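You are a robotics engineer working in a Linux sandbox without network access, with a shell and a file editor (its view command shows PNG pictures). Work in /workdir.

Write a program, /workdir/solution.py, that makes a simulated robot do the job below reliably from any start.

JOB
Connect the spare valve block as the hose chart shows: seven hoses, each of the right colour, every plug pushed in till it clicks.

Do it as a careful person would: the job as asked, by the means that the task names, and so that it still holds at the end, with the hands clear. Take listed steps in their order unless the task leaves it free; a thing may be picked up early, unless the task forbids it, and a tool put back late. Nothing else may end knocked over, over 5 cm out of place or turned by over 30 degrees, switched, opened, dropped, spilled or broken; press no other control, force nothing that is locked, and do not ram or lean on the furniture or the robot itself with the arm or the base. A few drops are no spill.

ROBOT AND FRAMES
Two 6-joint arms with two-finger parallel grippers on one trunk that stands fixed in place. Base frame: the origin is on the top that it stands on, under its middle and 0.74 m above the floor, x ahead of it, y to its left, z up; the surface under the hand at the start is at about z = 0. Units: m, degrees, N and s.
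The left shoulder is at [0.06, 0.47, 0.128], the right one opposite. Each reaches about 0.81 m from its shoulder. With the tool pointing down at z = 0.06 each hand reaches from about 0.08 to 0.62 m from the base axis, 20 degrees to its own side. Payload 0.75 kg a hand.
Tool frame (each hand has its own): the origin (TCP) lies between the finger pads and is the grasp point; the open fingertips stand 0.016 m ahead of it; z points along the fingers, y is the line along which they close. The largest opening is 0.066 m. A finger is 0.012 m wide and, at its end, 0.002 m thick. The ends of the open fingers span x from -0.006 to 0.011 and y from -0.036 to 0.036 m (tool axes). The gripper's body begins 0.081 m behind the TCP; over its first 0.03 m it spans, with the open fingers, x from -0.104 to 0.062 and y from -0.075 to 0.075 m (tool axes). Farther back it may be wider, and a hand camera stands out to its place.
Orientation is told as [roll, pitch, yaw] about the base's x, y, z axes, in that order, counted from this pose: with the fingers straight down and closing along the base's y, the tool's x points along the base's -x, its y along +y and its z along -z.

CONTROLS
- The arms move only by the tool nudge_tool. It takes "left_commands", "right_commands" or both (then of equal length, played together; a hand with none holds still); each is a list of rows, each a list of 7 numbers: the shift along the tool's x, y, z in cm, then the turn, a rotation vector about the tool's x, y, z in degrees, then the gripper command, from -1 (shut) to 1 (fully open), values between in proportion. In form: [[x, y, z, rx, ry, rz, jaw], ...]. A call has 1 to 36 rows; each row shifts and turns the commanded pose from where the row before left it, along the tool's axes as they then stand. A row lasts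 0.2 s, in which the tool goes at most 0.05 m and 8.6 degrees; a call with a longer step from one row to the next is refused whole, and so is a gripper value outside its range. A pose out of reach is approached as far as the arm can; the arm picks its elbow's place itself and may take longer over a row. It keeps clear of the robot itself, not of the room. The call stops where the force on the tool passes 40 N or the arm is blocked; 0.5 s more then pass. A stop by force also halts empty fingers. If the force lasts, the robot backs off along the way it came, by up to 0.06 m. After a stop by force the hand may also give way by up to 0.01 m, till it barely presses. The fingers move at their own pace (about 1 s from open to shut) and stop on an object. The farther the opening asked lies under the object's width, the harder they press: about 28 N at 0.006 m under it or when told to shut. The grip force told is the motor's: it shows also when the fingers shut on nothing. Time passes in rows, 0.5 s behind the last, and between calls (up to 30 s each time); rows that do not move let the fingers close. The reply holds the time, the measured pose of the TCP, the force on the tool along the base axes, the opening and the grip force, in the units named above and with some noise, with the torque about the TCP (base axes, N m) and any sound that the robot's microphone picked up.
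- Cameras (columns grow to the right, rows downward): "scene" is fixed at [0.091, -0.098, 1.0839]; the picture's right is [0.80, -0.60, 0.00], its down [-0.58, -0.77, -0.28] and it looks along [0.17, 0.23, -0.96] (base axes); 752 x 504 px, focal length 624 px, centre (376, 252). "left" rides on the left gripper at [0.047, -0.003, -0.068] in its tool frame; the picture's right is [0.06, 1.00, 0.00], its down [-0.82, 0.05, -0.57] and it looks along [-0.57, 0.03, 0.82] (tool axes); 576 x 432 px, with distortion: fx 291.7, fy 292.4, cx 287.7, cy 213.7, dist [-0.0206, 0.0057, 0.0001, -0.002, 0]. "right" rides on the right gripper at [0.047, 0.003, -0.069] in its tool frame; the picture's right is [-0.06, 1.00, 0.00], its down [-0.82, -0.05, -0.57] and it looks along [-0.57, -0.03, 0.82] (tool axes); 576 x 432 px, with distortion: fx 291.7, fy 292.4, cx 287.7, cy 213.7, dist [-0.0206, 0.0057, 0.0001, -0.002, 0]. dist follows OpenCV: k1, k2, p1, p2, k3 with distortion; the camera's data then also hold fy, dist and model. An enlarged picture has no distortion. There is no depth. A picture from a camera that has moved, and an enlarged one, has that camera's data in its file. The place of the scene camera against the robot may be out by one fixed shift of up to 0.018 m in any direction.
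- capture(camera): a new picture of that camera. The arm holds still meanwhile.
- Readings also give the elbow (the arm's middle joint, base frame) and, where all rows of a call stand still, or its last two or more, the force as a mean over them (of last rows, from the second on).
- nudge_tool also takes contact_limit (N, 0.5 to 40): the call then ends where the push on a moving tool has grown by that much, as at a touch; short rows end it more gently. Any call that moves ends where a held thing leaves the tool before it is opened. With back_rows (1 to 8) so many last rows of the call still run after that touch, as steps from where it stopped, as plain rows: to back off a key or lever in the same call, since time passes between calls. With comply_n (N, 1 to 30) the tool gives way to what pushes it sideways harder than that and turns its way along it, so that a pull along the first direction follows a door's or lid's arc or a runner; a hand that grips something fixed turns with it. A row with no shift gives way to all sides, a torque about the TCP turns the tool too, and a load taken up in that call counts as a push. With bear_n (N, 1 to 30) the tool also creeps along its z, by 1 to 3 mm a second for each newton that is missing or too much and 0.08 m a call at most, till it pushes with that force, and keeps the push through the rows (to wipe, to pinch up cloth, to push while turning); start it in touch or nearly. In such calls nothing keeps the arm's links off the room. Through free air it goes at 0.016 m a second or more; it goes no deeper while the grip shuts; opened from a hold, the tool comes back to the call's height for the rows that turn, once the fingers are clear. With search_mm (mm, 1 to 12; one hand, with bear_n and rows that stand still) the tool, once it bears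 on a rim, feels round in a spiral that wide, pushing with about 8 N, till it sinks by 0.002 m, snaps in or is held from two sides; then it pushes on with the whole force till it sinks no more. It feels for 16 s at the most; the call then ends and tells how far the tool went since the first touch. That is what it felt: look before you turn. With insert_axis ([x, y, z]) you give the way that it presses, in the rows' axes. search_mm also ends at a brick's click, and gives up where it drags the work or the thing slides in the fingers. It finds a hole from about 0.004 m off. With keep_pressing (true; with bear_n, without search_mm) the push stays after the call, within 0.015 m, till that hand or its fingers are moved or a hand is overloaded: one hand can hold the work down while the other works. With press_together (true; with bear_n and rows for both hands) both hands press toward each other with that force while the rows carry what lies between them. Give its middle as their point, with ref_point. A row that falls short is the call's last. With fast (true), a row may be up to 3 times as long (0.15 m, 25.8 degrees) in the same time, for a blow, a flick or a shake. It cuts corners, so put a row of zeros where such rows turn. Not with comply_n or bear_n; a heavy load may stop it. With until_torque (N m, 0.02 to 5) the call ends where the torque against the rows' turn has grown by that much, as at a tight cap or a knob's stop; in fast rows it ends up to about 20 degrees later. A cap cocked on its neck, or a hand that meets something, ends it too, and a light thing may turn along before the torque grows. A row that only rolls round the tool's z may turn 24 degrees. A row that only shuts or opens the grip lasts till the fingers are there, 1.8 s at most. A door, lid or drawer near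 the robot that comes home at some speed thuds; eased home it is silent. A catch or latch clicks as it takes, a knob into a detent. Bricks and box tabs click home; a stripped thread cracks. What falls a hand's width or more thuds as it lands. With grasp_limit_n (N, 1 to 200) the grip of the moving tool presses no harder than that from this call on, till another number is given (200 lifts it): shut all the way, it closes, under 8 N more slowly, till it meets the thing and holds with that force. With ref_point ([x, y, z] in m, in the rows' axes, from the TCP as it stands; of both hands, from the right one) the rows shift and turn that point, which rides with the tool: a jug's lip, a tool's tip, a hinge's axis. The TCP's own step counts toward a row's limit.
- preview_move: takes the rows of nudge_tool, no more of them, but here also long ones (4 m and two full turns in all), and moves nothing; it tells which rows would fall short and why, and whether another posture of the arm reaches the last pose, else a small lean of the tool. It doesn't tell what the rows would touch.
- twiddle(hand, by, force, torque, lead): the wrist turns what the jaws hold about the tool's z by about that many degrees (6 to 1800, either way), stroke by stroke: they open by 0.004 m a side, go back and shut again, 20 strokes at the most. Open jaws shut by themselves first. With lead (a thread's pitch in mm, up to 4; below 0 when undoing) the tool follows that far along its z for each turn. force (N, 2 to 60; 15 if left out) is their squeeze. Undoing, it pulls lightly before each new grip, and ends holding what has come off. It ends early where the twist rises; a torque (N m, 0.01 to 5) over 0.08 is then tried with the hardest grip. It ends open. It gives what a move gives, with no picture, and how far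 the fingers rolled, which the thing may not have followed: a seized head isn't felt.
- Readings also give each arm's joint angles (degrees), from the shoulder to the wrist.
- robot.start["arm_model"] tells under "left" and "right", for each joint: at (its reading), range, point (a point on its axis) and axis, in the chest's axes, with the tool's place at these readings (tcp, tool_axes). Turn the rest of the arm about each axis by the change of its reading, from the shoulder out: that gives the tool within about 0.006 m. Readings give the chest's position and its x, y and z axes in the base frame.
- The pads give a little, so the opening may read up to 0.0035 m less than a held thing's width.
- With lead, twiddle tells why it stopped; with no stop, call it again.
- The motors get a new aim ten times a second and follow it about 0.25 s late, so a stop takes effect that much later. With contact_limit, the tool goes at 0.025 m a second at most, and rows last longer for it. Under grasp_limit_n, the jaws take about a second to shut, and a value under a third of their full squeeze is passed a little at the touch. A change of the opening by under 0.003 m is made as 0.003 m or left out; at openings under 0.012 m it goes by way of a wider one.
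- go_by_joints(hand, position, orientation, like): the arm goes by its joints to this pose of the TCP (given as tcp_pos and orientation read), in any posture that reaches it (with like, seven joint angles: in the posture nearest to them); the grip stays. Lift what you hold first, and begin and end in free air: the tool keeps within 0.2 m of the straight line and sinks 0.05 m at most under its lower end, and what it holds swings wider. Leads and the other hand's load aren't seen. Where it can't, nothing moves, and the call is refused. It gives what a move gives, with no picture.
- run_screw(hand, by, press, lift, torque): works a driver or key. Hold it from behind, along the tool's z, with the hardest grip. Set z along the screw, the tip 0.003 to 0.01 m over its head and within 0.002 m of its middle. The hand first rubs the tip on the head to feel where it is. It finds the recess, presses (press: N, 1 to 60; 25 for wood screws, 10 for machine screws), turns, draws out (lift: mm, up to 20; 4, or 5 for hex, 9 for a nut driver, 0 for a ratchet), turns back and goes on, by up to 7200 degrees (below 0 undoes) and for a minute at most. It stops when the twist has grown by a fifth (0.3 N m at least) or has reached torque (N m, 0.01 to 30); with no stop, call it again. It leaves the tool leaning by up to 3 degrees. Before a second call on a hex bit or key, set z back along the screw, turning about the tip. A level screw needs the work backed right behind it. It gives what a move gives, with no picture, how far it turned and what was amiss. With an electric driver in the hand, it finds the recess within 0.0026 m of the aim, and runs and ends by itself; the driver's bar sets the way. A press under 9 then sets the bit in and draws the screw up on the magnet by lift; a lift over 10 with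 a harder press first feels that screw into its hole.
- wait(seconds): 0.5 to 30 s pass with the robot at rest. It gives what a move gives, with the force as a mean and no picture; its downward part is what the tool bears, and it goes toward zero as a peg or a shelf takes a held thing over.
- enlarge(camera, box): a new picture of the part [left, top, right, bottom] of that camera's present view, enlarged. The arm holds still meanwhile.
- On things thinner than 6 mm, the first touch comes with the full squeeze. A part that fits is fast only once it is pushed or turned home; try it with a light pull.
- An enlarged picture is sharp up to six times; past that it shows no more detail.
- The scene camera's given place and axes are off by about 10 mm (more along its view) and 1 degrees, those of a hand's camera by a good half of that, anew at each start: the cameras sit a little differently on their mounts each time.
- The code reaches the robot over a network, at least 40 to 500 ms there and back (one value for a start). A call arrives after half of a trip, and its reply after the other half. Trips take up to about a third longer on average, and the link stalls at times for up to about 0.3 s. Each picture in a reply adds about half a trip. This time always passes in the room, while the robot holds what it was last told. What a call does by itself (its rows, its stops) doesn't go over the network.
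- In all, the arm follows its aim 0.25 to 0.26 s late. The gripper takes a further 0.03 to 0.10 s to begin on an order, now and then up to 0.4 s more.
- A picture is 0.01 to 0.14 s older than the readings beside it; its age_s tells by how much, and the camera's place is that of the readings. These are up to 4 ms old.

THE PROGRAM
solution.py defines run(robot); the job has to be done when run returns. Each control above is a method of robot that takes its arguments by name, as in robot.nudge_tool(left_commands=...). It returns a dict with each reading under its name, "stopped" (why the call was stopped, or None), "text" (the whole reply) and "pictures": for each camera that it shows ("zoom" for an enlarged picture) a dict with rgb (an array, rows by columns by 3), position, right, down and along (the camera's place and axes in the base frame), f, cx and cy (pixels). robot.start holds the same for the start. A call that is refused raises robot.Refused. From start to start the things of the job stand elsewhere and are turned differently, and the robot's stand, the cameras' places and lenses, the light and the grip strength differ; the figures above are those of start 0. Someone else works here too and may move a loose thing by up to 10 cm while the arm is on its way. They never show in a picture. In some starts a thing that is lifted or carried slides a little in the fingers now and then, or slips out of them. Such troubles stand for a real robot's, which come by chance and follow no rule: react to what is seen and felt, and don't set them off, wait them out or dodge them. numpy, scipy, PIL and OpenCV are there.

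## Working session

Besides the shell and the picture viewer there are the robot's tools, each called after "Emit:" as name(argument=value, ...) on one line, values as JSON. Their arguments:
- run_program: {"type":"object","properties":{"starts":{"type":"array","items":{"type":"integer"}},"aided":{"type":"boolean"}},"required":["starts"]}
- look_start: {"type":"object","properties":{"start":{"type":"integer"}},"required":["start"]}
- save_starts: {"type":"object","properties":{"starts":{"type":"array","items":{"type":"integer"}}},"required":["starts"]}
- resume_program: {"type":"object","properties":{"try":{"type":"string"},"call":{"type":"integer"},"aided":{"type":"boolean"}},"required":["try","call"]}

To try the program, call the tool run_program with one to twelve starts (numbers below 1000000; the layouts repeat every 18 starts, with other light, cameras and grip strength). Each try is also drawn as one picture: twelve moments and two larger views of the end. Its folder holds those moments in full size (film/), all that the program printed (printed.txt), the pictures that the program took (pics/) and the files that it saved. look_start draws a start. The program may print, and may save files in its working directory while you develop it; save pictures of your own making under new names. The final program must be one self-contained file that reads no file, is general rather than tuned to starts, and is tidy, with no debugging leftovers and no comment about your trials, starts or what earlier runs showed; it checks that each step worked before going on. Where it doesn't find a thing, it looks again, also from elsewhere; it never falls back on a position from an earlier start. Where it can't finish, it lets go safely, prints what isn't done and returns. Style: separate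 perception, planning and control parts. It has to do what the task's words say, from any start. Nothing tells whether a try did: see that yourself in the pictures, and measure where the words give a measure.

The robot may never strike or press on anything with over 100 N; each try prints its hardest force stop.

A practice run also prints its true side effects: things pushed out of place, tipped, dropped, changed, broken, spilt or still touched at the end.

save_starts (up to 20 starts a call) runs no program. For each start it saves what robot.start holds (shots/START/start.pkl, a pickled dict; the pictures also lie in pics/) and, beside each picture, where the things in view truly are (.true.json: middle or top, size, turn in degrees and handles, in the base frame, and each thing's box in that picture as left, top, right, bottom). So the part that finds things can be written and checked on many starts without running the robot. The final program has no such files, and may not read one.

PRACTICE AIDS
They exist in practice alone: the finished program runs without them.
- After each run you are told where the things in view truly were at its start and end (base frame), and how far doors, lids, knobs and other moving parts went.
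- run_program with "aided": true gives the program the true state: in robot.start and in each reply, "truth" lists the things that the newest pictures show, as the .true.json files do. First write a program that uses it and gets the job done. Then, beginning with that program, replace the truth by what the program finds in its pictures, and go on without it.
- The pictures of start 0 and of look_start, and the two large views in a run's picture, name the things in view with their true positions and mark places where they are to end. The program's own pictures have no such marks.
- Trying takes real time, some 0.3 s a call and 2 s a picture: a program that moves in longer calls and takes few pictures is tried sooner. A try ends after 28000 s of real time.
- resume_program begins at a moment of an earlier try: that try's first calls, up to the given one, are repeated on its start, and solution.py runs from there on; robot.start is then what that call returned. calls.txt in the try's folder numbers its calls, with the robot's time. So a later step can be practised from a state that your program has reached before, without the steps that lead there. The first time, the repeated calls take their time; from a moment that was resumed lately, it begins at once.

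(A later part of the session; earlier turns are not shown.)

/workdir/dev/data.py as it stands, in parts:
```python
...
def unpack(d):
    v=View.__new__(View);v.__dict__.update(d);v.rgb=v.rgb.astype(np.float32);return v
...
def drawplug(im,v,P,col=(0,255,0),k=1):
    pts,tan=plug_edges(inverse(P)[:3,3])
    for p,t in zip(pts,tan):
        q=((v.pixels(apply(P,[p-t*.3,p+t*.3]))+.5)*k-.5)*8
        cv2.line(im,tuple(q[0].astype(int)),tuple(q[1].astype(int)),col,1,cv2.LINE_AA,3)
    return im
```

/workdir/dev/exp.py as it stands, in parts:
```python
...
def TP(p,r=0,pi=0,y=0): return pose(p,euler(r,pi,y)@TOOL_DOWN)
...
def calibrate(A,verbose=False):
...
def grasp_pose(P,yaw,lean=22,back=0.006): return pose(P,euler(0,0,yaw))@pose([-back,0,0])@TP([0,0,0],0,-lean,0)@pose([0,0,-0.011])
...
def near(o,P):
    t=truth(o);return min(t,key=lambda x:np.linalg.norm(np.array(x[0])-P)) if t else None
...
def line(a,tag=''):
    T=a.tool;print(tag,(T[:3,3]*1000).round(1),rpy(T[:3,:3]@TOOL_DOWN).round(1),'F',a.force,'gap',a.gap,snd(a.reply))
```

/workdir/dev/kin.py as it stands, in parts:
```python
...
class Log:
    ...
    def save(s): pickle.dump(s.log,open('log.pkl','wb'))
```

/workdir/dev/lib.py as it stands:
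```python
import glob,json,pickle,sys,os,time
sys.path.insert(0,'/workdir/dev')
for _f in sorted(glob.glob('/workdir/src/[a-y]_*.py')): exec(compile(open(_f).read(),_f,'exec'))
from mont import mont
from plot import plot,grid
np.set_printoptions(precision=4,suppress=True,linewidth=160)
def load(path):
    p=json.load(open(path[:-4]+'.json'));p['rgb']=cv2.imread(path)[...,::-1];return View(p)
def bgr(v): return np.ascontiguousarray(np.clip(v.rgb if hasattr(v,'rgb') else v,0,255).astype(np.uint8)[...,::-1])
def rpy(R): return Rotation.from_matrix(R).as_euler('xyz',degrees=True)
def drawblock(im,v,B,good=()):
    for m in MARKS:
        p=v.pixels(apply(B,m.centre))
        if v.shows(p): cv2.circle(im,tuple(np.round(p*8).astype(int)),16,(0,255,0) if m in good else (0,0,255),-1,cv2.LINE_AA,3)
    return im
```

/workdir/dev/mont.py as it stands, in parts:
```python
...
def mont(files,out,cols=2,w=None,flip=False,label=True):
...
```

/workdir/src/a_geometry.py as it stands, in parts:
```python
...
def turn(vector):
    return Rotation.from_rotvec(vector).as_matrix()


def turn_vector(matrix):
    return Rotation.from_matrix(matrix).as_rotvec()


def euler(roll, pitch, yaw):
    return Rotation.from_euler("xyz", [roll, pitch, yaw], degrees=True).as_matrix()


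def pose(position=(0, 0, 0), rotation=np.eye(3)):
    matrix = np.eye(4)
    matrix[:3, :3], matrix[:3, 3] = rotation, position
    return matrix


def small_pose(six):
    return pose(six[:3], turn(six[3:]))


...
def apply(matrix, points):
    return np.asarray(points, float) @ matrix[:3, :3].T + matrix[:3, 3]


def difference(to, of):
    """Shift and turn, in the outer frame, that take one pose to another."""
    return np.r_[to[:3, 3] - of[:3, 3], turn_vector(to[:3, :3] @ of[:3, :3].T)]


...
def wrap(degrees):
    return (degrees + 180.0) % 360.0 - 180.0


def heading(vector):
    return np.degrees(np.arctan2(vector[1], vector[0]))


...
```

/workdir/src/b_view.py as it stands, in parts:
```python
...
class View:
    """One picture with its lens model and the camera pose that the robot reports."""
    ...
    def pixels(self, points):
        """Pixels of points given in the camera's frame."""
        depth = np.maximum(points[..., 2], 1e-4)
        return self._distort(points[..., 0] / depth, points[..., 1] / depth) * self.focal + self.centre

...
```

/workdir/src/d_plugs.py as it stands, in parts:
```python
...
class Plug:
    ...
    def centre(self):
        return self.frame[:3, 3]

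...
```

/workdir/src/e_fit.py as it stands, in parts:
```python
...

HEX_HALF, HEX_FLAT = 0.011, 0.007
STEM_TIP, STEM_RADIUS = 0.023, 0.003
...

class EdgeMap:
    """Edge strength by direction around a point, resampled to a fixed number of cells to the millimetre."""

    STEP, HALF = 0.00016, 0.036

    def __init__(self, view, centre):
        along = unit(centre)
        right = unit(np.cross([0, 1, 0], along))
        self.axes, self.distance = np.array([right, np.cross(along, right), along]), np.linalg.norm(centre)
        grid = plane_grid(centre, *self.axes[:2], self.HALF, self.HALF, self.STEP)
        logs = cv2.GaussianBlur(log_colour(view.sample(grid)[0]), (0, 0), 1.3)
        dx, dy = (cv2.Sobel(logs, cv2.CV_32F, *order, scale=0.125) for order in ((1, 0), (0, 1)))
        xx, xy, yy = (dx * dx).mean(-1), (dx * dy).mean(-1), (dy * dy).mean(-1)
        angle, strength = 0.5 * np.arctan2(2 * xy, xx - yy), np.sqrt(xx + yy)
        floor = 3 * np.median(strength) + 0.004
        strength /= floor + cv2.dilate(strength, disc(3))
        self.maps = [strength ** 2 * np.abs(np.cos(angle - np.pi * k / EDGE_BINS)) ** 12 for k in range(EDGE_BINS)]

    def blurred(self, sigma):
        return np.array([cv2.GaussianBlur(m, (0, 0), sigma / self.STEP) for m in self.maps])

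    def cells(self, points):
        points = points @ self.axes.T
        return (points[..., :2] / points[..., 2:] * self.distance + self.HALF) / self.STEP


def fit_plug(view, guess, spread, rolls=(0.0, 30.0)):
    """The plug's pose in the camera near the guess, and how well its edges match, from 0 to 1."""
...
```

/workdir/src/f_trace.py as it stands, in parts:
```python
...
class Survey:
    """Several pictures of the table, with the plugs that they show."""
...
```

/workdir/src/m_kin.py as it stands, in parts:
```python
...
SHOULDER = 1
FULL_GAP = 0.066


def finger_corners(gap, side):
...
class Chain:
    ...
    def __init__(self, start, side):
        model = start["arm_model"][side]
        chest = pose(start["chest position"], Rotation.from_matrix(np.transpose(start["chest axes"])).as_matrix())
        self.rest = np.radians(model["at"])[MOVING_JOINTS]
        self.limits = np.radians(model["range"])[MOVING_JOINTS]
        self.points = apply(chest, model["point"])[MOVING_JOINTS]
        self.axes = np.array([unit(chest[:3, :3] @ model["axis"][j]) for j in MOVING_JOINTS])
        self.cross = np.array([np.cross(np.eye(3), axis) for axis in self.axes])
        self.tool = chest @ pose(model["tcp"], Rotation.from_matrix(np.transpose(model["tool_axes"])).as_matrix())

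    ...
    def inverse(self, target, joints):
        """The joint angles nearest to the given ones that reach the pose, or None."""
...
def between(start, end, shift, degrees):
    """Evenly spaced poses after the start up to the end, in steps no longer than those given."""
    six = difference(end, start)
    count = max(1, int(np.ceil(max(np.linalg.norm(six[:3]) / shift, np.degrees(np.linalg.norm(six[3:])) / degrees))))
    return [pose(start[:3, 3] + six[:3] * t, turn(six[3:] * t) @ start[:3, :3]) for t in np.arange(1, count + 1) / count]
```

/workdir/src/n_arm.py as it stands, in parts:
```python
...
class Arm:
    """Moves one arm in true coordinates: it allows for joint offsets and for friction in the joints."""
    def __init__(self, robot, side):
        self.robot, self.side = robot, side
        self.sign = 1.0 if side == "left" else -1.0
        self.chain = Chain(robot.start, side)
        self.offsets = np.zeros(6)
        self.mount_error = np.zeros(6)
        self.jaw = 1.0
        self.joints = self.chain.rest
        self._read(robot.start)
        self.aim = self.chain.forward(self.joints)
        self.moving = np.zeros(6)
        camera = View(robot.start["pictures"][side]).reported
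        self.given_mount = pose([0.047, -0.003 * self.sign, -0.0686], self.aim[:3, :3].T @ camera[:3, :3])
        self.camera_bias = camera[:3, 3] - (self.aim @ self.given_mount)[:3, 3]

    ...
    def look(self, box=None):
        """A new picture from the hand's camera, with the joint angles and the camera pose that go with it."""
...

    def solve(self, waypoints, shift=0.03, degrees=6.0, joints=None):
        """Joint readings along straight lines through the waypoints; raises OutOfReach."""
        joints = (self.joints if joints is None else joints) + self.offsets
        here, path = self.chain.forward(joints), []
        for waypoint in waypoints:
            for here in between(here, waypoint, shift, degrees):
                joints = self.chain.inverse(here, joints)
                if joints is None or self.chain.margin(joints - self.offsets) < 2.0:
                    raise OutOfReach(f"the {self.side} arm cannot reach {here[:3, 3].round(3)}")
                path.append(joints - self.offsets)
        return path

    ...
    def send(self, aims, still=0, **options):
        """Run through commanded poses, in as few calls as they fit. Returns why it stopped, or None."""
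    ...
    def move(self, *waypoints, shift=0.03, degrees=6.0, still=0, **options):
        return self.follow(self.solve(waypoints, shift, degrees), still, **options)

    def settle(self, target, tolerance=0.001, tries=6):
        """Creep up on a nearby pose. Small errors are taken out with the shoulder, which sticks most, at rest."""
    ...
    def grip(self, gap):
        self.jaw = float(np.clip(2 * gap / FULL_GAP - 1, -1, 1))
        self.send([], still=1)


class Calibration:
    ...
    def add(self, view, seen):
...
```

View /workdir/v/a.png

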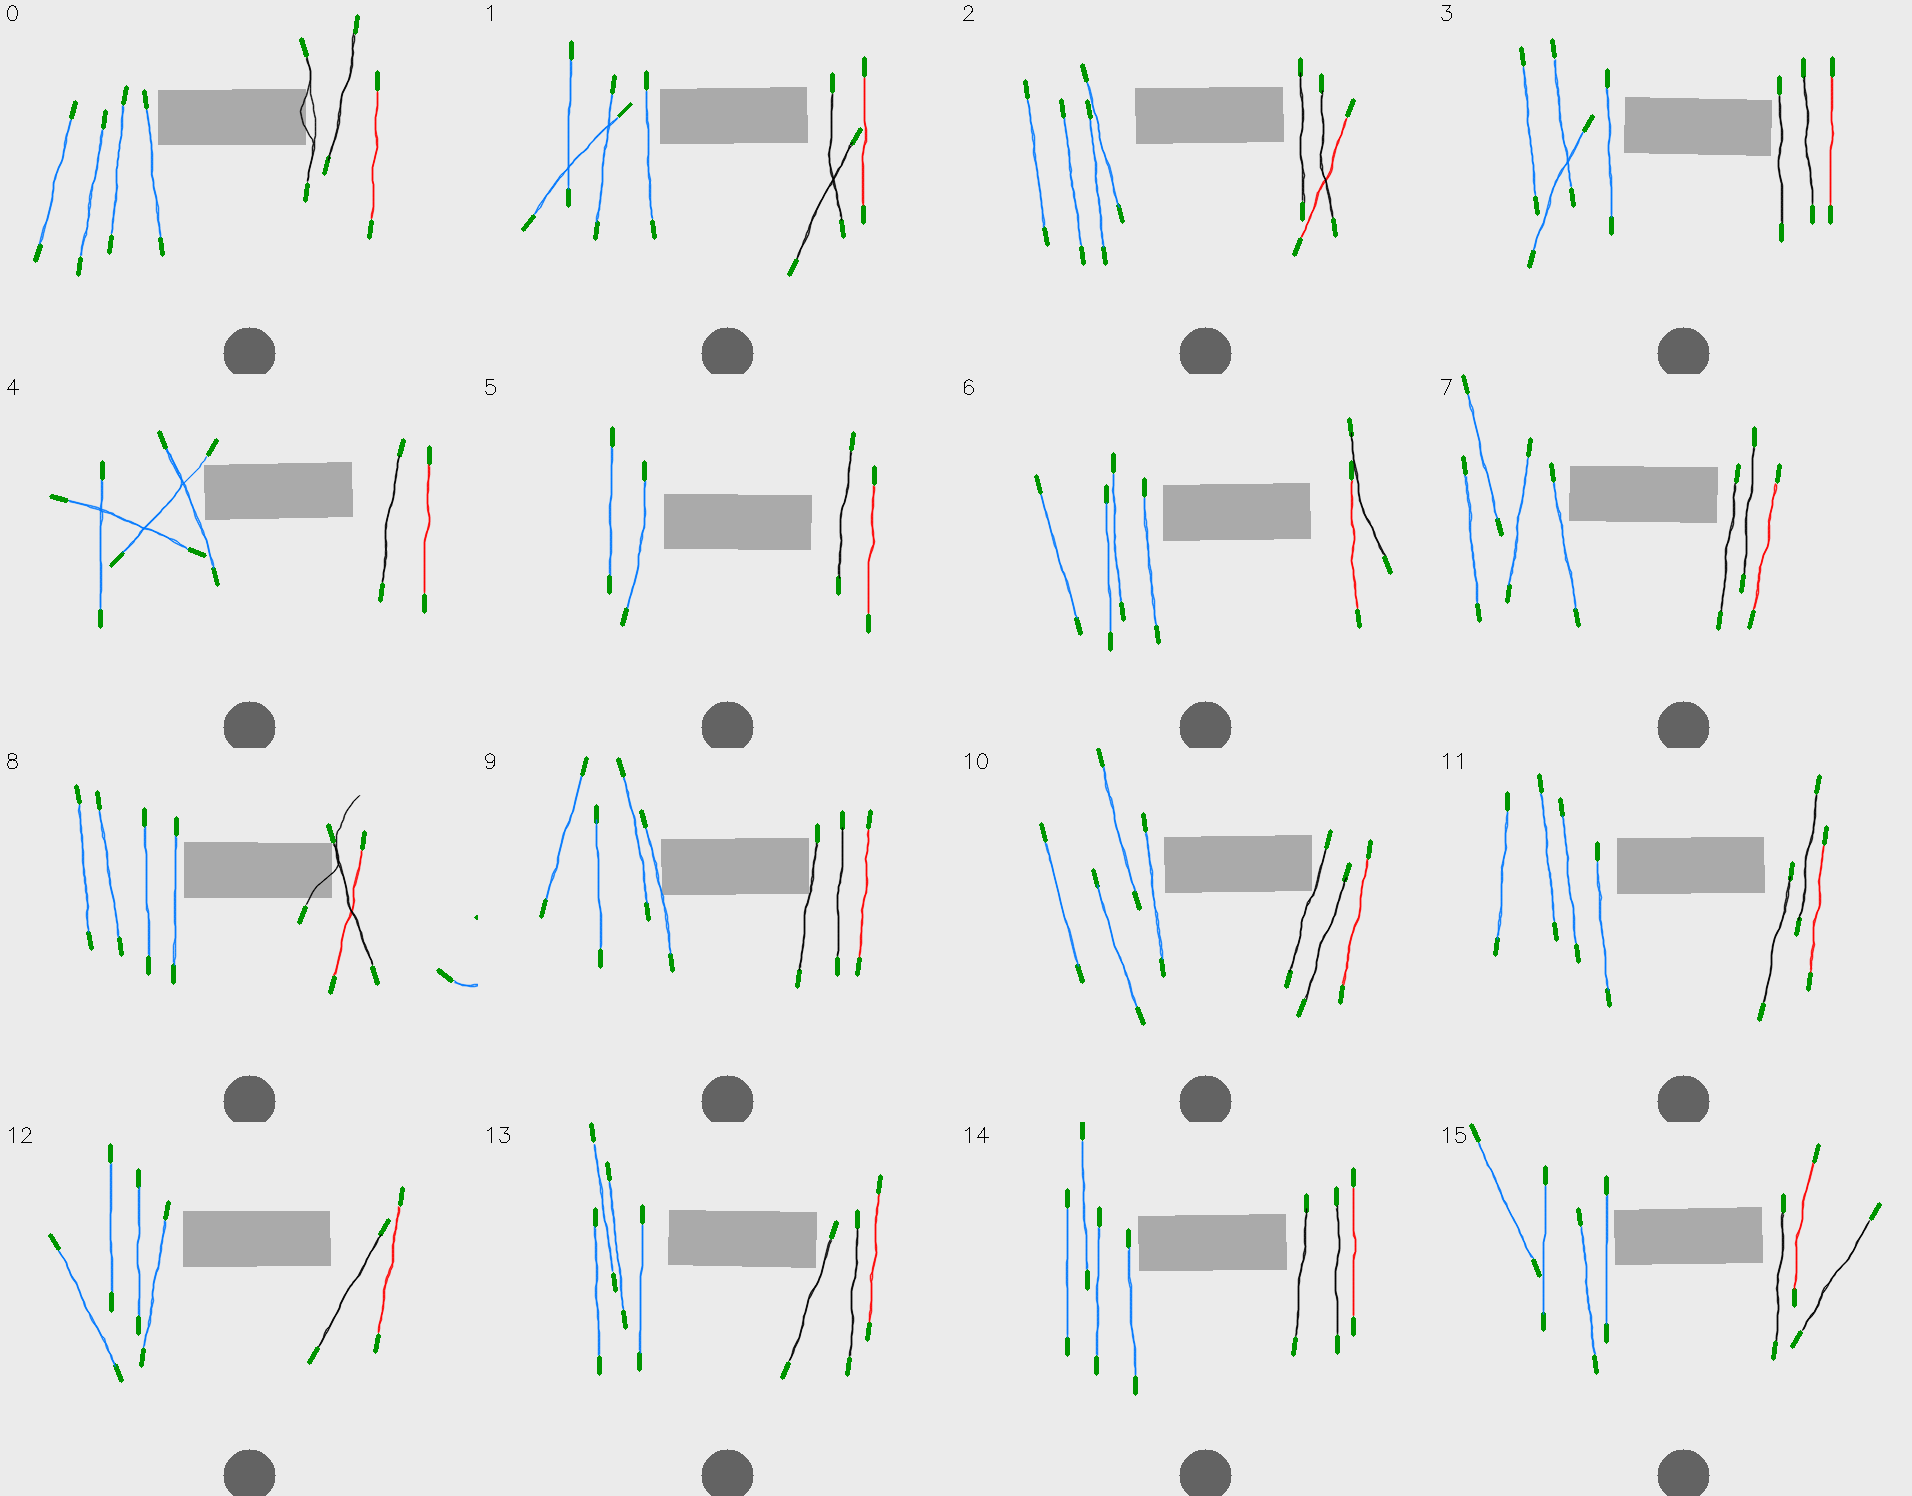

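```bash
cd /workdir && python - <<'E'
s=open('src/n_arm.py').read()
s=s.replace('''        for waypoint in waypoints:
            for here in between(here, waypoint, shift, degrees):
''','''        for waypoint in waypoints:
            for here in self.sweep(here, waypoint, shift, degrees):
''')
s=s.replace('''    def solve(self, waypoints''','''    def zoom(self, point, radius):
        """An enlarged picture of what lies within this radius of a point."""
        seen = apply(inverse(self.tool @ self.mount), point)
        half = max(self.lens.size[1] / 12, radius / seen[2] * self.lens.focal[0]) * self.lens.size / self.lens.size[1]
        half = np.minimum(half, self.lens.size / 2)
        middle = np.clip(self.lens.pixels(seen), half, self.lens.size - half)
        return self.look(np.r_[middle - half, middle + half])

    def unwound(self, yaw):
        """The same heading, counted within the turn that this arm's wrist has."""
        return wrap(yaw + WRIST_MIDDLE * self.sign) - WRIST_MIDDLE * self.sign

    def sweep(self, start, end, shift, degrees):
        """Poses along a straight line that turn about the vertical the way the wrist allows."""
        first, last = (self.unwound(heading(frame[:3, 1]) - 90) for frame in (start, end))
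        tilts = [euler(0, 0, -yaw) @ frame[:3, :3] for yaw, frame in ((first, start), (last, end))]
        tilt, way = turn_vector(tilts[1] @ tilts[0].T), end[:3, 3] - start[:3, 3]
        count = np.ceil(max(np.linalg.norm(way) / shift, np.hypot(last - first, np.degrees(np.linalg.norm(tilt))) / degrees, 1))
        return [pose(start[:3, 3] + way * t, euler(0, 0, first + (last - first) * t) @ turn(tilt * t) @ tilts[0])
                for t in np.arange(1, count + 1) / count]

    def solve(self, waypoints''')
s=s.replace('''        camera = View(robot.start["pictures"][side]).reported
''','''        self.lens = View(robot.start["pictures"][side])
        camera = self.lens.reported
''')
open('src/n_arm.py','w').write(s)
s=open('src/m_kin.py').read()
s=s.replace("FULL_GAP = 0.066\n","FULL_GAP = 0.066\nWRIST_MIDDLE = 65.0\n",1)
open('src/m_kin.py','w').write(s)
import pickle
st=pickle.load(open('shots/3/start.pkl','rb'));print(st['arm_model']['left']['range'],st['arm_model']['left']['at'])
E
cat > solution.py <<'E'
import sys;sys.path.insert(0,'/workdir/dev')
from exp import *
def pack(v):
    d=dict(v.__dict__);d['rgb']=v.rgb.astype(np.uint8);d.pop('materials',0);return d
def run(robot):
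    robot=Log(robot);out=[]
    try: main(robot,out)
    finally: robot.save();pickle.dump(out,open('data.pkl','wb'))
def main(robot,out):
    L,R=Arm(robot,'left'),Arm(robot,'right')
    def park(A): A.move(TP([0.2,0.42*A.sign,0.3],0,0,-20*A.sign),shift=0.045,degrees=8)
    park(R)
    for A in (L,R):
        s=A.sign;c=calibrate(A);S=Survey(c.block)
        A.move(TP([0.27,0.10*s,0.2],0,-20,0))
        for p,e in [([0.24,0.25*s,0.25],[0,8,0]),([0.36,0.25*s,0.25],[0,8,0])]:
            A.move(TP(p,*e),shift=0.045,still=2);S.add(A.look())
        ps=[p for p in S.plugs if p.score>0.8 and p.centre[0]<0.3 and 0.1<p.centre[1]*s<0.33 and abs(p.yaw)>130]
        for p in ps[:2]:
            def rec(tag,P):
                v=A.zoom(P,0.03);out.append(dict(tag=tag,v=pack(v),frame=p.frame,colour=p.colour,mount=A.mount,tool=A.tool,gap=A.gap,side=A.side,truth=near(robot.log[-1][2],p.centre)))
            try:
                G=grasp_pose(p.centre,p.yaw,22,0.004)
                A.move(pose([0,0,0.13])@grasp_pose(p.centre,p.yaw+90*s),pose([0,0,0.045])@grasp_pose(p.centre,p.yaw+90*s),still=2);rec('side',p.centre)
                A.move(pose([0,0,0.045])@G,still=2);rec('hover',p.centre)
                A.grip(0.026);A.move(G,shift=0.01,still=2);A.settle(G,0.0015);line(A,'down');print('  err',difference(A.tool,G)[:3]*1000);rec('open',p.centre)
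                A.grip(0);A.send([],still=2);line(A,'shut');rec('shut',p.centre)
                A.move(pose([0,0,0.04])@G,still=2);rec('held',p.centre+[0,0,0.04])
                A.move(pose([0,0,0.002])@G,shift=0.01,still=2);A.grip(0.026);A.move(pose([0,0,0.13])@G);A.grip(0.066)
            except OutOfReach as e: print(e)
        A.move(TP([0.24,0.25*s,0.25]));park(A)
E
```

```text
[[-175.0, 175.0], [-104.0, 70.0], [0.0, 0.0], [2.0, 178.0], [-175.0, 175.0], [-105.0, 126.0], [-175.0, 175.0]] [51.07, 13.83, 0.0, 63.68, -0.03, 103.15, 50.93]
```

Emit:
run_program(starts=[3,14,10,7], aided=true)

```text
start 3: the program ran to its end; ended at 171 s after 123 calls; force stops 0; side effects: none; picture: runs/022_start3/film.png
truly, at the start (base frame, m): blue air hose middle [0.432, 0.31, 0.004]; hose plug middle [0.292, 0.294, 0.007], turned -84.0 degrees; hose plug middle [0.572, 0.325, 0.007], turned -84.0 degrees; blue air hose middle [0.321, 0.257, 0.007]; hose plug middle [0.188, 0.302, 0.007], turned -106.0 degrees; hose plug middle [0.45, 0.2, 0.008], turned -118.0 degrees; blue air hose middle [0.449, 0.248, 0.004]; hose plug middle [0.31, 0.224, 0.007], turned -79.0 degrees; hose plug middle [0.589, 0.266, 0.007], turned -84.0 degrees; blue air hose middle [0.395, 0.155, 0.004]; hose plug middle [0.254, 0.149, 0.007], turned -87.0 degrees; hose plug middle [0.536, 0.162, 0.007], turned -87.0 degrees; black air hose middle [0.371, -0.182, 0.004]; hose plug middle [0.23, -0.187, 0.007], turned -88.0 degrees; hose plug middle [0.512, -0.179, 0.007], turned -88.0 degrees; black air hose middle [0.407, -0.234, 0.004]
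truly, at the end (base frame, m): blue air hose middle [0.429, 0.308, 0.004]; hose plug middle [0.289, 0.288, 0.007], turned -80.0 degrees; hose plug middle [0.569, 0.325, 0.007], turned -84.0 degrees; blue air hose middle [0.321, 0.256, 0.007]; hose plug middle [0.186, 0.298, 0.007], turned -105.0 degrees; hose plug middle [0.451, 0.203, 0.007], turned -115.0 degrees; blue air hose middle [0.449, 0.248, 0.004]; hose plug middle [0.31, 0.224, 0.007], turned -79.0 degrees; hose plug middle [0.589, 0.266, 0.007], turned -84.0 degrees; blue air hose middle [0.395, 0.155, 0.004]; hose plug middle [0.254, 0.149, 0.007], turned -87.0 degrees; hose plug middle [0.536, 0.162, 0.007], turned -87.0 degrees; black air hose middle [0.368, -0.183, 0.004]; hose plug middle [0.227, -0.186, 0.007], turned -89.0 degrees; hose plug middle [0.509, -0.179, 0.007], turned -88.0 degrees; black air hose middle [0.407, -0.234, 0.004]
down [296.4 284.9  19.9] [   0.1  -21.8 -173.6] F [-14.7   0.5   6.5] gap 0.0264 []
  err [0.597  1.7756 2.6795]
shut [298.8 286.5  19.7] [  -0.1  -21.5 -173.7] F [-8.4  1.   7.7] gap 0.0146 []
down [190.3 289.1  18.9] [  0.3 -21.4 165. ] F [ 3.1 -9.6 11.3] gap 0.0248 []
  err [ 0.743  -0.8965  1.7214]
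shut [191.4 291.1  19. ] [  0.  -21.  165.1] F [ 4.4 -4.6 12.4] gap 0.0146 []
down [ 246.  -190.8   18.7] [ -0.4 -21.4 179.7] F [9.8 6.2 7.9] gap 0.0264 []
  err [ 1.3765 -0.2843  1.5084]
shut [ 245.2 -190.7   18.9] [ -0.6 -21.6 179.6] F [1.5 1.  3.8] gap 0.0146 []
down [ 279.4 -282.4   18.8] [ -0.3 -21.6 179.9] F [9.6 2.4 7.6] gap 0.026 []
  err [0.6895 0.0494 1.6087]
shut [ 279.4 -283.3   18.9] [ -0.2 -21.6 179.8] F [ 5.1 -0.8  5.8] gap 0.0146 []

start 14: the program ran to its end; ended at 159 s after 113 calls; force stops 0; side effects: none; picture: runs/022_start14/film.png
truly, at the start (base frame, m): blue air hose middle [0.524, 0.232, 0.004]; hose plug middle [0.383, 0.227, 0.007], turned -88.0 degrees; hose plug middle [0.665, 0.236, 0.007], turned -88.0 degrees; blue air hose middle [0.394, 0.265, 0.004]; hose plug middle [0.253, 0.266, 0.007], turned -90.0 degrees; hose plug middle [0.535, 0.265, 0.007], turned -90.0 degrees; blue air hose middle [0.356, 0.207, 0.004]; hose plug middle [0.215, 0.211, 0.007], turned -92.0 degrees; hose plug middle [0.497, 0.203, 0.007], turned -92.0 degrees; blue air hose middle [0.316, 0.142, 0.004]; hose plug middle [0.175, 0.135, 0.007], turned -87.0 degrees; hose plug middle [0.457, 0.149, 0.007], turned -87.0 degrees; black air hose middle [0.382, -0.176, 0.004]; hose plug middle [0.242, -0.167, 0.007], turned -94.0 degrees; hose plug middle [0.523, -0.186, 0.007], turned -94.0 degrees; black air hose middle [0.391, -0.245, 0.004]
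truly, at the end (base frame, m): blue air hose middle [0.524, 0.232, 0.004]; hose plug middle [0.383, 0.227, 0.007], turned -88.0 degrees; hose plug middle [0.665, 0.236, 0.007], turned -88.0 degrees; blue air hose middle [0.391, 0.264, 0.004]; hose plug middle [0.25, 0.263, 0.007], turned -90.0 degrees; hose plug middle [0.532, 0.265, 0.007], turned -89.0 degrees; blue air hose middle [0.354, 0.205, 0.004]; hose plug middle [0.213, 0.206, 0.007], turned -91.0 degrees; hose plug middle [0.495, 0.203, 0.007], turned -91.0 degrees; blue air hose middle [0.316, 0.142, 0.004]; hose plug middle [0.175, 0.135, 0.007], turned -87.0 degrees; hose plug middle [0.457, 0.149, 0.007], turned -87.0 degrees; black air hose middle [0.382, -0.176, 0.004]; hose plug middle [0.242, -0.167, 0.007], turned -94.0 degrees; hose plug middle [0.523, -0.186, 0.007], turned -94.0 degrees; black air hose middle [0.391, -0.244, 0.004]
down [262.6 265.6  18.4] [   0.3  -21.3 -179.8] F [11.9 -2.1  6.5] gap 0.0266 []
  err [2.2338 0.8062 1.2217]
shut [260.8 263.7  18.4] [   0.3  -21.4 -179.5] F [ 4.9 -1.5  3.4] gap 0.0144 []
down [224.4 208.5  18.5] [  0.5 -21.2 179.8] F [ 8.1 -3.4  6.2] gap 0.0266 []
  err [ 2.0796 -0.24    1.299 ]
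shut [222.8 208.3  18.5] [  0.8 -21.5 179.9] F [ 3.9 -0.5  5. ] gap 0.0144 []
down [ 265.1 -251.7   17.8] [  -0.5  -22.  -179.4] F [2.3 1.9 8.1] gap 0.0259 []
  err [-0.005   1.2533  0.6341]
shut [ 265.  -252.7   17.8] [  -0.3  -22.  -179.5] F [ 2.7 -1.3  8.4] gap 0.0144 []
down [ 299.  -285.2   17.5] [  0.  -22.  179.7] F [6.8 4.2 4.1] gap 0.0259 []
  err [-0.0916 -0.1886  0.2549]
shut [ 298.6 -285.    17.4] [  0.1 -22.  179.4] F [7.1 4.5 4.3] gap 0.0144 []

start 10: the program ran to its end; ended at 167 s after 122 calls; force stops 0; side effects: none; picture: runs/022_start10/film.png
truly, at the start (base frame, m): blue air hose middle [0.376, 0.277, 0.004]; hose plug middle [0.239, 0.242, 0.007], turned -76.0 degrees; blue air hose middle [0.29, 0.171, 0.004]; hose plug middle [0.155, 0.129, 0.007], turned -72.0 degrees; hose plug middle [0.424, 0.214, 0.007], turned -72.0 degrees; blue air hose middle [0.518, 0.166, 0.004]; hose plug middle [0.38, 0.133, 0.007], turned -77.0 degrees; hose plug middle [0.655, 0.198, 0.007], turned -77.0 degrees; blue air hose middle [0.392, 0.098, 0.004]; hose plug middle [0.252, 0.083, 0.007], turned -84.0 degrees; hose plug middle [0.532, 0.114, 0.007], turned -84.0 degrees; black air hose middle [0.376, -0.201, 0.004]; hose plug middle [0.241, -0.16, 0.007], turned -107.0 degrees; hose plug middle [0.511, -0.243, 0.007], turned -107.0 degrees; black air hose middle [0.312, -0.231, 0.004]; hose plug middle [0.179, -0.185, 0.007], turned -109.0 degrees
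truly, at the end (base frame, m): blue air hose middle [0.372, 0.274, 0.004]; hose plug middle [0.236, 0.238, 0.007], turned -75.0 degrees; hose plug middle [0.509, 0.31, 0.007], turned -75.0 degrees; blue air hose middle [0.294, 0.174, 0.004]; hose plug middle [0.162, 0.125, 0.007], turned -68.0 degrees; hose plug middle [0.428, 0.215, 0.007], turned -74.0 degrees; blue air hose middle [0.518, 0.166, 0.004]; hose plug middle [0.38, 0.133, 0.007], turned -77.0 degrees; hose plug middle [0.655, 0.198, 0.007], turned -77.0 degrees; blue air hose middle [0.392, 0.098, 0.004]; hose plug middle [0.252, 0.083, 0.007], turned -84.0 degrees; hose plug middle [0.532, 0.114, 0.007], turned -84.0 degrees; black air hose middle [0.379, -0.2, 0.004]; hose plug middle [0.243, -0.161, 0.007], turned -105.0 degrees; hose plug middle [0.513, -0.243, 0.007], turned -108.0 degrees; black air hose middle [0.312, -0.231, 0.004]
down [255.6 245.4  18.5] [  -0.2  -21.6 -165.6] F [-12.1   4.2   3.9] gap 0.0262 []
  err [1.1788 2.0043 1.2579]
shut [257.9 246.9  18.5] [  -0.2  -21.6 -165.2] F [-5.6  2.3  4.9] gap 0.0146 []
down [170.4 125.7  18.4] [   0.3  -22.2 -157.2] F [  2.3 -10.9   9.2] gap 0.0257 []
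  err [-3.6504 -2.7164  1.1906]
shut [171.6 127.8  18.1] [   0.3  -22.3 -157.2] F [-0.9 -3.9  8.2] gap 0.0146 []
down [ 216.4 -262.9   18.3] [ -0.1 -21.4 165.9] F [-8.3 -8.1  1.2] gap 0.0258 []
  err [-0.6882 -0.6214  1.0995]
shut [ 216.5 -262.7   18.4] [ -0.1 -21.4 166. ] F [-5.  -3.9  1.7] gap 0.0146 []
down [ 246.9 -161.2   18.2] [ -0.8 -21.7 165.1] F [ 6.9 14.8  8.7] gap 0.0247 []
  err [-0.1211  1.0608  0.9851]
shut [ 246.1 -165.7   18. ] [  0.2 -21.5 164.6] F [ 2.6  5.2 10.8] gap 0.0146 []

start 7: the program ran to its end; ended at 106 s after 71 calls; force stops 0; side effects: none; picture: runs/022_start7/film.png
truly, at the start (base frame, m): blue air hose middle [0.36, 0.415, 0.004]; hose plug middle [0.22, 0.4, 0.007], turned -84.0 degrees; blue air hose middle [0.52, 0.395, 0.004]; hose plug middle [0.383, 0.361, 0.007], turned -76.0 degrees; hose plug middle [0.657, 0.429, 0.007], turned -76.0 degrees; blue air hose middle [0.397, 0.324, 0.004]; hose plug middle [0.258, 0.343, 0.007], turned -98.0 degrees; hose plug middle [0.537, 0.306, 0.007], turned -98.0 degrees; blue air hose middle [0.352, 0.236, 0.004]; hose plug middle [0.214, 0.21, 0.007], turned -79.0 degrees; hose plug middle [0.491, 0.262, 0.007], turned -79.0 degrees; black air hose middle [0.339, -0.083, 0.004]; hose plug middle [0.199, -0.069, 0.007], turned -96.0 degrees; hose plug middle [0.479, -0.099, 0.007], turned -96.0 degrees; black air hose middle [0.406, -0.122, 0.004]; hose plug middle [0.266, -0.113, 0.007], turned -94.0 degrees
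truly, at the end (base frame, m): blue air hose middle [0.36, 0.415, 0.004]; hose plug middle [0.22, 0.4, 0.007], turned -84.0 degrees; hose plug middle [0.5, 0.43, 0.007], turned -84.0 degrees; blue air hose middle [0.52, 0.395, 0.004]; hose plug middle [0.383, 0.361, 0.007], turned -76.0 degrees; hose plug middle [0.657, 0.429, 0.007], turned -76.0 degrees; blue air hose middle [0.397, 0.324, 0.004]; hose plug middle [0.258, 0.343, 0.007], turned -98.0 degrees; hose plug middle [0.537, 0.306, 0.007], turned -98.0 degrees; blue air hose middle [0.352, 0.233, 0.004]; hose plug middle [0.213, 0.209, 0.007], turned -82.0 degrees; hose plug middle [0.49, 0.262, 0.007], turned -77.0 degrees; black air hose middle [0.339, -0.083, 0.004]; hose plug middle [0.199, -0.069, 0.007], turned -96.0 degrees; hose plug middle [0.479, -0.099, 0.007], turned -96.0 degrees; black air hose middle [0.406, -0.122, 0.004]
down [224.4 206.7  18. ] [  -0.   -21.8 -172.4] F [ 4.4 -2.7 14.6] gap 0.026 []
  err [0.7676 0.0121 0.7795]
shut [224.3 207.6  17.9] [  -0.1  -22.1 -172.2] F [ 1.2  3.  15.1] gap 0.0145 []
down [ 217.8 -133.5   18.3] [ -0.2 -21.5 165.6] F [ -5.5 -12.7   7.8] gap 0.0257 []
  err [ 0.6856 -0.6157  1.1485]
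shut [ 217.4 -132.2   18.2] [ -0.4 -21.5 166.1] F [ 0.4 -4.5  8.3] gap 0.0145 []
```

```bash
cd /workdir/dev && cat >> data.py <<'E'
def closeups(s,run='022'):
    D=pickle.load(open(f'/workdir/runs/{run}_start{s}/data.pkl','rb'))
    for d in D: d['v']=unpack(d['v'])
    return D
def crop(v,P,w=400,h=500,gamma=.7,R=0.032):
    k=h/(2*R/P[2,3]*v.focal[0]);im=cv2.resize(bgr(np.clip((v.rgb/255)**gamma*255,0,255)),None,fx=k,fy=k,interpolation=cv2.INTER_CUBIC);drawplug(im,v,P,k=k)
    c=(v.pixels(P[:3,3])*k).astype(int);im=cv2.copyMakeBorder(im,h,h,w,w,0);return im[c[1]+h//2:c[1]+h+h//2,c[0]+w//2:c[0]+w+w//2]
E
cat > t7.py <<'E'
from data import *
ims=[]
for s in (3,10):
  for d in closeups(s):
    if d['tag']!='side': continue
    v=d['v'];G=inverse(v.camera)@d['frame']
    P,q=fit_plug(v,G,np.r_[0.004,0.004,0.002,np.radians([10,4,8])]);W=v.camera@P
    print(s,d['colour'],round(q,2),W[:3,3]*1000,rpy(W[:3,:3]).round(1),d['truth'])
    ims.append(crop(v,P,800,400,R=0.016))
mont(ims[:6],'/workdir/v/a.png',2,flip=True)
E
python t7.py
```

```text
3 blue 0.33 [289.7015 281.9304   7.0366] [  -0.6   -0.5 -174.5] ([0.292, 0.294, 0.007], -84.0, 90)
3 blue 0.32 [184.1989 291.1655   6.6553] [ -1.   -0.2 161.3] ([0.188, 0.302, 0.007], -108.0, 90)
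3 black 0.27 [ 235.8896 -190.732     6.7177] [  12.4   -1.5 -177.4] ([0.23, -0.187, 0.007], -88.0, 90)
3 red 0.24 [ 270.2639 -284.0444    5.6251] [ 40.1  -0.7 179.1] ([0.227, -0.186, 0.007], -89.0, 90)
10 blue 0.35 [246.1968 240.3631   5.2155] [  -0.2   -0.8 -165.1] ([0.239, 0.242, 0.007], -76.0, 90)
10 blue 0.33 [162.7529 125.8071   3.9313] [  -0.8    0.1 -161.1] ([0.155, 0.129, 0.007], -72.0, 90)
10 red 0.33 [ 209.7809 -260.9313    6.8085] [  0.2  -1.9 169.5] ([0.241, -0.16, 0.007], -107.0, 90)
10 black 0.34 [ 237.2128 -157.7609    6.6952] [  0.4  -1.9 164.4] ([0.241, -0.16, 0.007], -107.0, 90)
```

View /workdir/v/a.png

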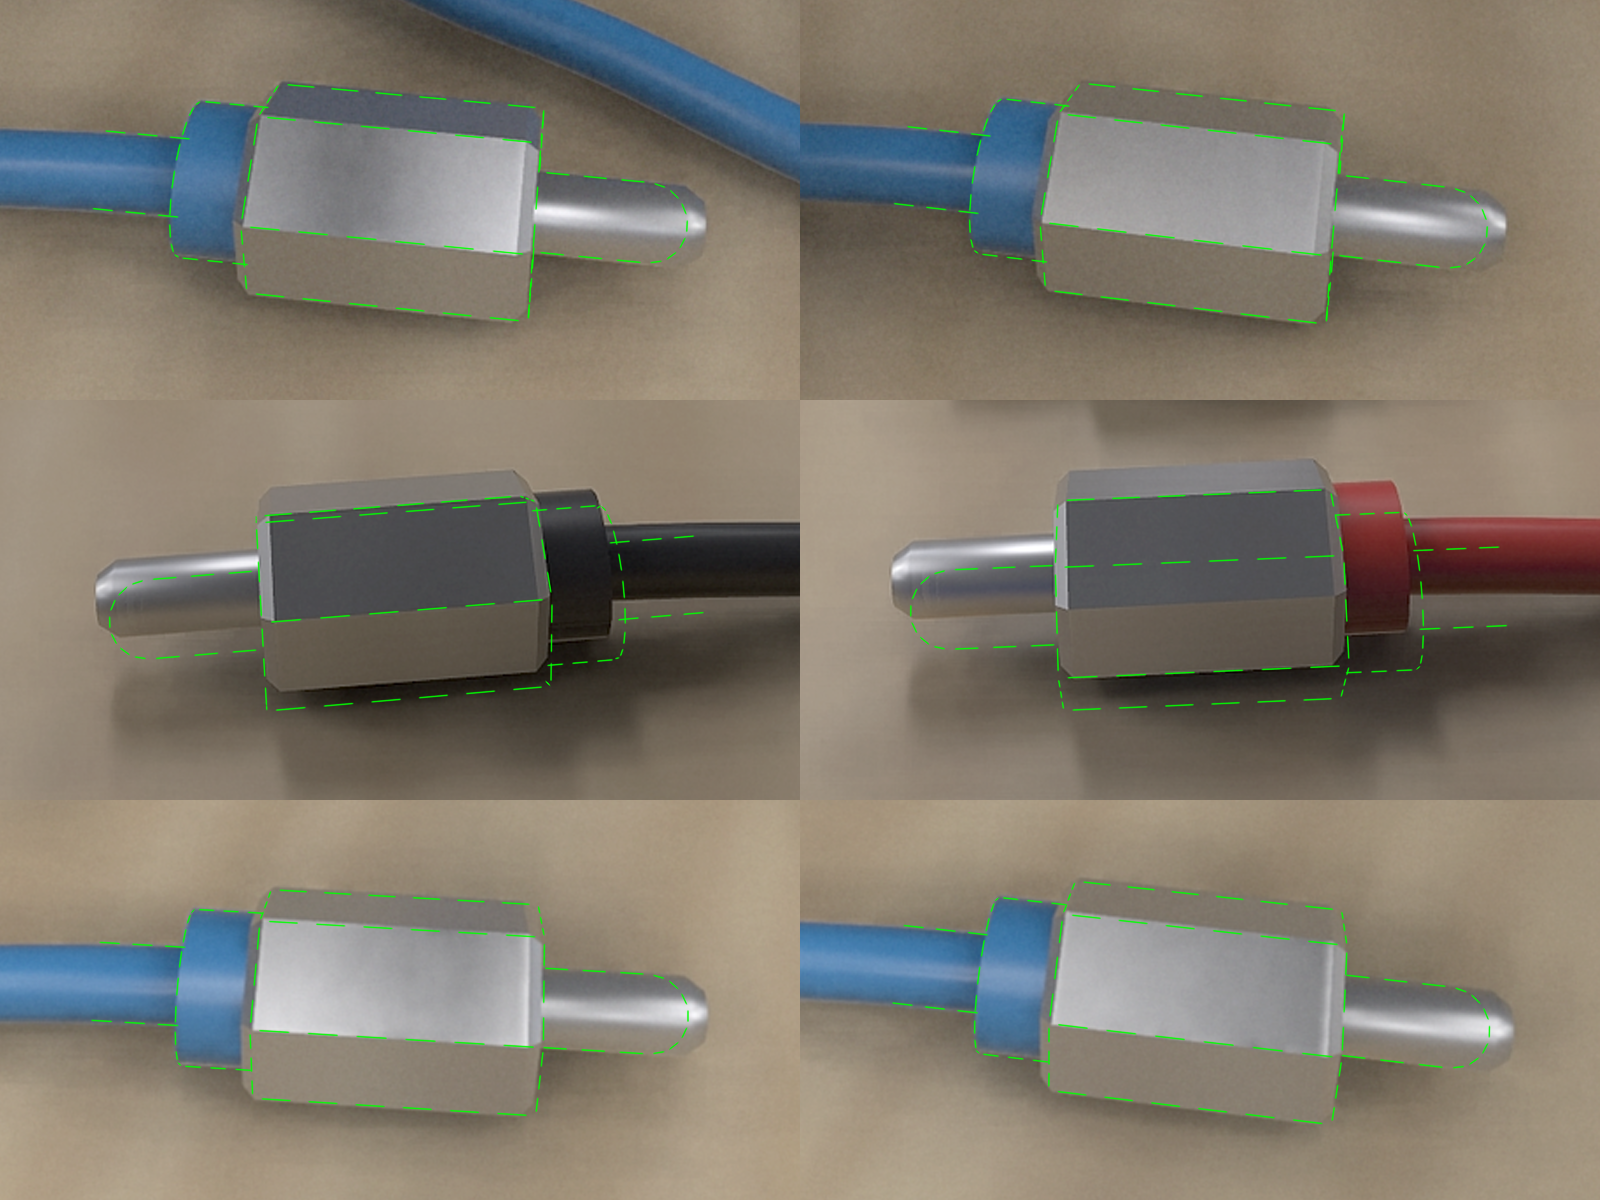

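```bash
cd /workdir && python - <<'E'
s=open('src/e_fit.py').read()
a=s.index('HEX_HALF, HEX_FLAT');b=s.index('class EdgeMap')
s=s[:a]+'''HEX_HALF, HEX_FLAT, CHAMFER = 0.0115, 0.007, 0.001
STEM_TIP, STEM_RADIUS = 0.025, 0.003
COLLAR_END, COLLAR_RADIUS = -0.0165, 0.0058
HOSE_RADIUS = 0.003
EDGE_BINS = 12


def round_x(x, radius, angles):
    return np.stack(np.broadcast_arrays(x, radius * np.cos(angles), radius * np.sin(angles)), -1)


def inside_plug(points):
    x, radius = points[..., 0], np.hypot(points[..., 1], points[..., 2])
    flats = np.abs(points @ round_x(0.0, 1.0, np.radians([0, 60, 120])).T).max(-1)
    body = flats < HEX_FLAT - np.maximum(0, abs(x) - HEX_HALF + CHAMFER)
    stem = (x < STEM_TIP) & (radius < STEM_RADIUS - np.maximum(0, x - STEM_TIP + CHAMFER))
    rear = radius < np.where(x > COLLAR_END, COLLAR_RADIUS, HOSE_RADIUS)
    return np.where(x > HEX_HALF, stem, np.where(x > -HEX_HALF, body, rear))


def plug_edges(eye):
    """Points and tangents of the edges and outlines that show from a place in the plug's frame."""
    def hexagon(x, flat):
        return round_x(x, flat / np.cos(np.pi / 6), np.radians(np.arange(30, 391, 60)))
    rims = [hexagon(side * (HEX_HALF - cut), HEX_FLAT - CHAMFER + cut) for cut in (CHAMFER, 0) for side in (-1, 1)]
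    lines = [np.linspace(rims[0][k], rims[1][k], 7) for k in range(6)]
    lines += [np.linspace(rim[k], rim[k + 1], 4) for rim in rims[:2] for k in range(6)]
    lines += [np.linspace(rim[k], rim[k + 1], 3) for rim in rims[2:] for k in range(6)]
    lines.append(round_x(COLLAR_END, COLLAR_RADIUS, np.linspace(0, 2 * np.pi, 25)))
    toward, distance = np.arctan2(eye[2], eye[1]), np.hypot(eye[1], eye[2])
    for start, end, radius in ((HEX_HALF, STEM_TIP - CHAMFER, STEM_RADIUS), (COLLAR_END, -HEX_HALF, COLLAR_RADIUS),
                               (COLLAR_END - 0.008, COLLAR_END, HOSE_RADIUS)):
        lines += [round_x(np.linspace(start, end, 5), radius, toward + side * np.arccos(radius / distance)) for side in (-1, 1)]
    cut = CHAMFER if STEM_TIP - eye[0] > distance else 0.0
    lines.append(round_x(STEM_TIP - cut, STEM_RADIUS - CHAMFER + cut, toward + np.linspace(-1.5, 1.5, 9)))
    points = np.vstack([(line[1:] + line[:-1]) / 2 for line in lines])
    tangents = np.vstack([line[1:] - line[:-1] for line in lines])
    rays = (eye - points) / np.linalg.norm(eye - points, axis=1)[:, None]
    shown = ~inside_plug(points[:, None] * [1, 1.03, 1.03] + rays[:, None] * np.arange(0.001, 0.04, 0.001)[:, None]).any(1)
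    return points[shown], tangents[shown]


'''+s[b:]
open('src/e_fit.py','w').write(s)
E
cd dev; cat > t10.py <<'E'
import data,lib
from data import *
G_=sys.modules['lib'].__dict__
names=['HEX_HALF','CHAMFER','STEM_TIP','STEM_RADIUS','COLLAR_END','COLLAR_RADIUS','HOSE_RADIUS']
items=[]
for s in (3,10,14,7):
  for d in closeups(s):
    v=d['v']
    G=inverse(v.camera)@d['frame'] if d['tag'] in('side','hover','open') else inverse(d['mount'])@inverse(grasp_pose([0,0,0],0,22,0.004))
    if d['tag'] in('open','shut'): continue
    P,q=fit_plug(v,G,np.r_[0.004,0.003,0.002,np.radians([4,4,6])],rolls=(0,))
    if q>0.27: items.append([d,P,q,EdgeMap(v,P[:3,3]).blurred(0.0001),EdgeMap(v,P[:3,3])])
    items and items[-1][4].__dict__.pop('maps',0)
print(len(items),np.round([i[2] for i in items],2))
from scipy.optimize import minimize
def score(it,P):
    d,_,_,maps,e=it;pts,tan=plug_edges(inverse(P)[:3,3]);c=e.cells(apply(P,pts));run=e.cells(apply(P,pts+tan))-c
    bins=np.rint(np.arctan2(run[:,0],-run[:,1])/np.pi*12).astype(int)%12
    return ndimage.map_coordinates(maps,[bins,c[:,1],c[:,0]],order=1).sum()/110
for rnd in range(5):
    for it in items:
        P=it[1];f=lambda x:-score(it,P@small_pose(x*np.r_[[.0002]*3,[.01]*3]))
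        r=minimize(f,np.zeros(6),method='Nelder-Mead',options=dict(initial_simplex=np.vstack([np.zeros(6),np.eye(6)]),maxfev=150));it[1]=P@small_pose(r.x*np.r_[[.0002]*3,[.01]*3])
    for n in names:
        b=G_[n];vals=b+np.arange(-8,9)*0.00007;sc=[]
        for x in vals: G_[n]=x;sc.append(np.mean([score(it,it[1]) for it in items]))
        G_[n]=vals[np.argmax(sc)]
    print({n:round(G_[n]*1000,2) for n in names},max(sc))
pick=[it for it in items if it[0]['tag']=='side'][:2]+[it for it in items if it[0]['tag']=='hover'][::4][:3]+[it for it in items if it[0]['tag']=='held'][::4][:3]
mont([crop(it[0]['v'],it[1],480,480,R=0.025) for it in pick],'/workdir/v/a.png',4,flip=True)
E
time python t10.py
```

```text
41 [0.32 0.35 0.31 0.31 0.39 0.32 0.37 0.42 0.36 0.34 0.41 0.37 0.37 0.42 0.33 0.34 0.42 0.38 0.33 0.38 0.33 0.34 0.36 0.32 0.39 0.41 0.39 0.39 0.44 0.39 0.34
 0.39 0.34 0.29 0.36 0.39 0.43 0.37 0.34 0.42 0.34]
{'HEX_HALF': np.float64(11.43), 'CHAMFER': np.float64(0.93), 'STEM_TIP': np.float64(24.93), 'STEM_RADIUS': np.float64(2.93), 'COLLAR_END': np.float64(-16.5), 'COLLAR_RADIUS': np.float64(5.73), 'HOSE_RADIUS': np.float64(2.86)} 0.32201162
{'HEX_HALF': np.float64(11.36), 'CHAMFER': np.float64(0.93), 'STEM_TIP': np.float64(24.93), 'STEM_RADIUS': np.float64(2.93), 'COLLAR_END': np.float64(-16.5), 'COLLAR_RADIUS': np.float64(5.73), 'HOSE_RADIUS': np.float64(2.79)} 0.32636926
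{'HEX_HALF': np.float64(11.36), 'CHAMFER': np.float64(0.93), 'STEM_TIP': np.float64(24.86), 'STEM_RADIUS': np.float64(2.93), 'COLLAR_END': np.float64(-16.5), 'COLLAR_RADIUS': np.float64(5.73), 'HOSE_RADIUS': np.float64(2.79)} 0.32940868
{'HEX_HALF': np.float64(11.36), 'CHAMFER': np.float64(0.93), 'STEM_TIP': np.float64(24.86), 'STEM_RADIUS': np.float64(2.93), 'COLLAR_END': np.float64(-16.5), 'COLLAR_RADIUS': np.float64(5.73), 'HOSE_RADIUS': np.float64(2.79)} 0.3298681
{'HEX_HALF': np.float64(11.36), 'CHAMFER': np.float64(0.93), 'STEM_TIP': np.float64(24.86), 'STEM_RADIUS': np.float64(2.93), 'COLLAR_END': np.float64(-16.5), 'COLLAR_RADIUS': np.float64(5.73), 'HOSE_RADIUS': np.float64(2.79)} 0.32990938
real	1m15.490s
user	1m14.968s
sys	0m0.722s
```

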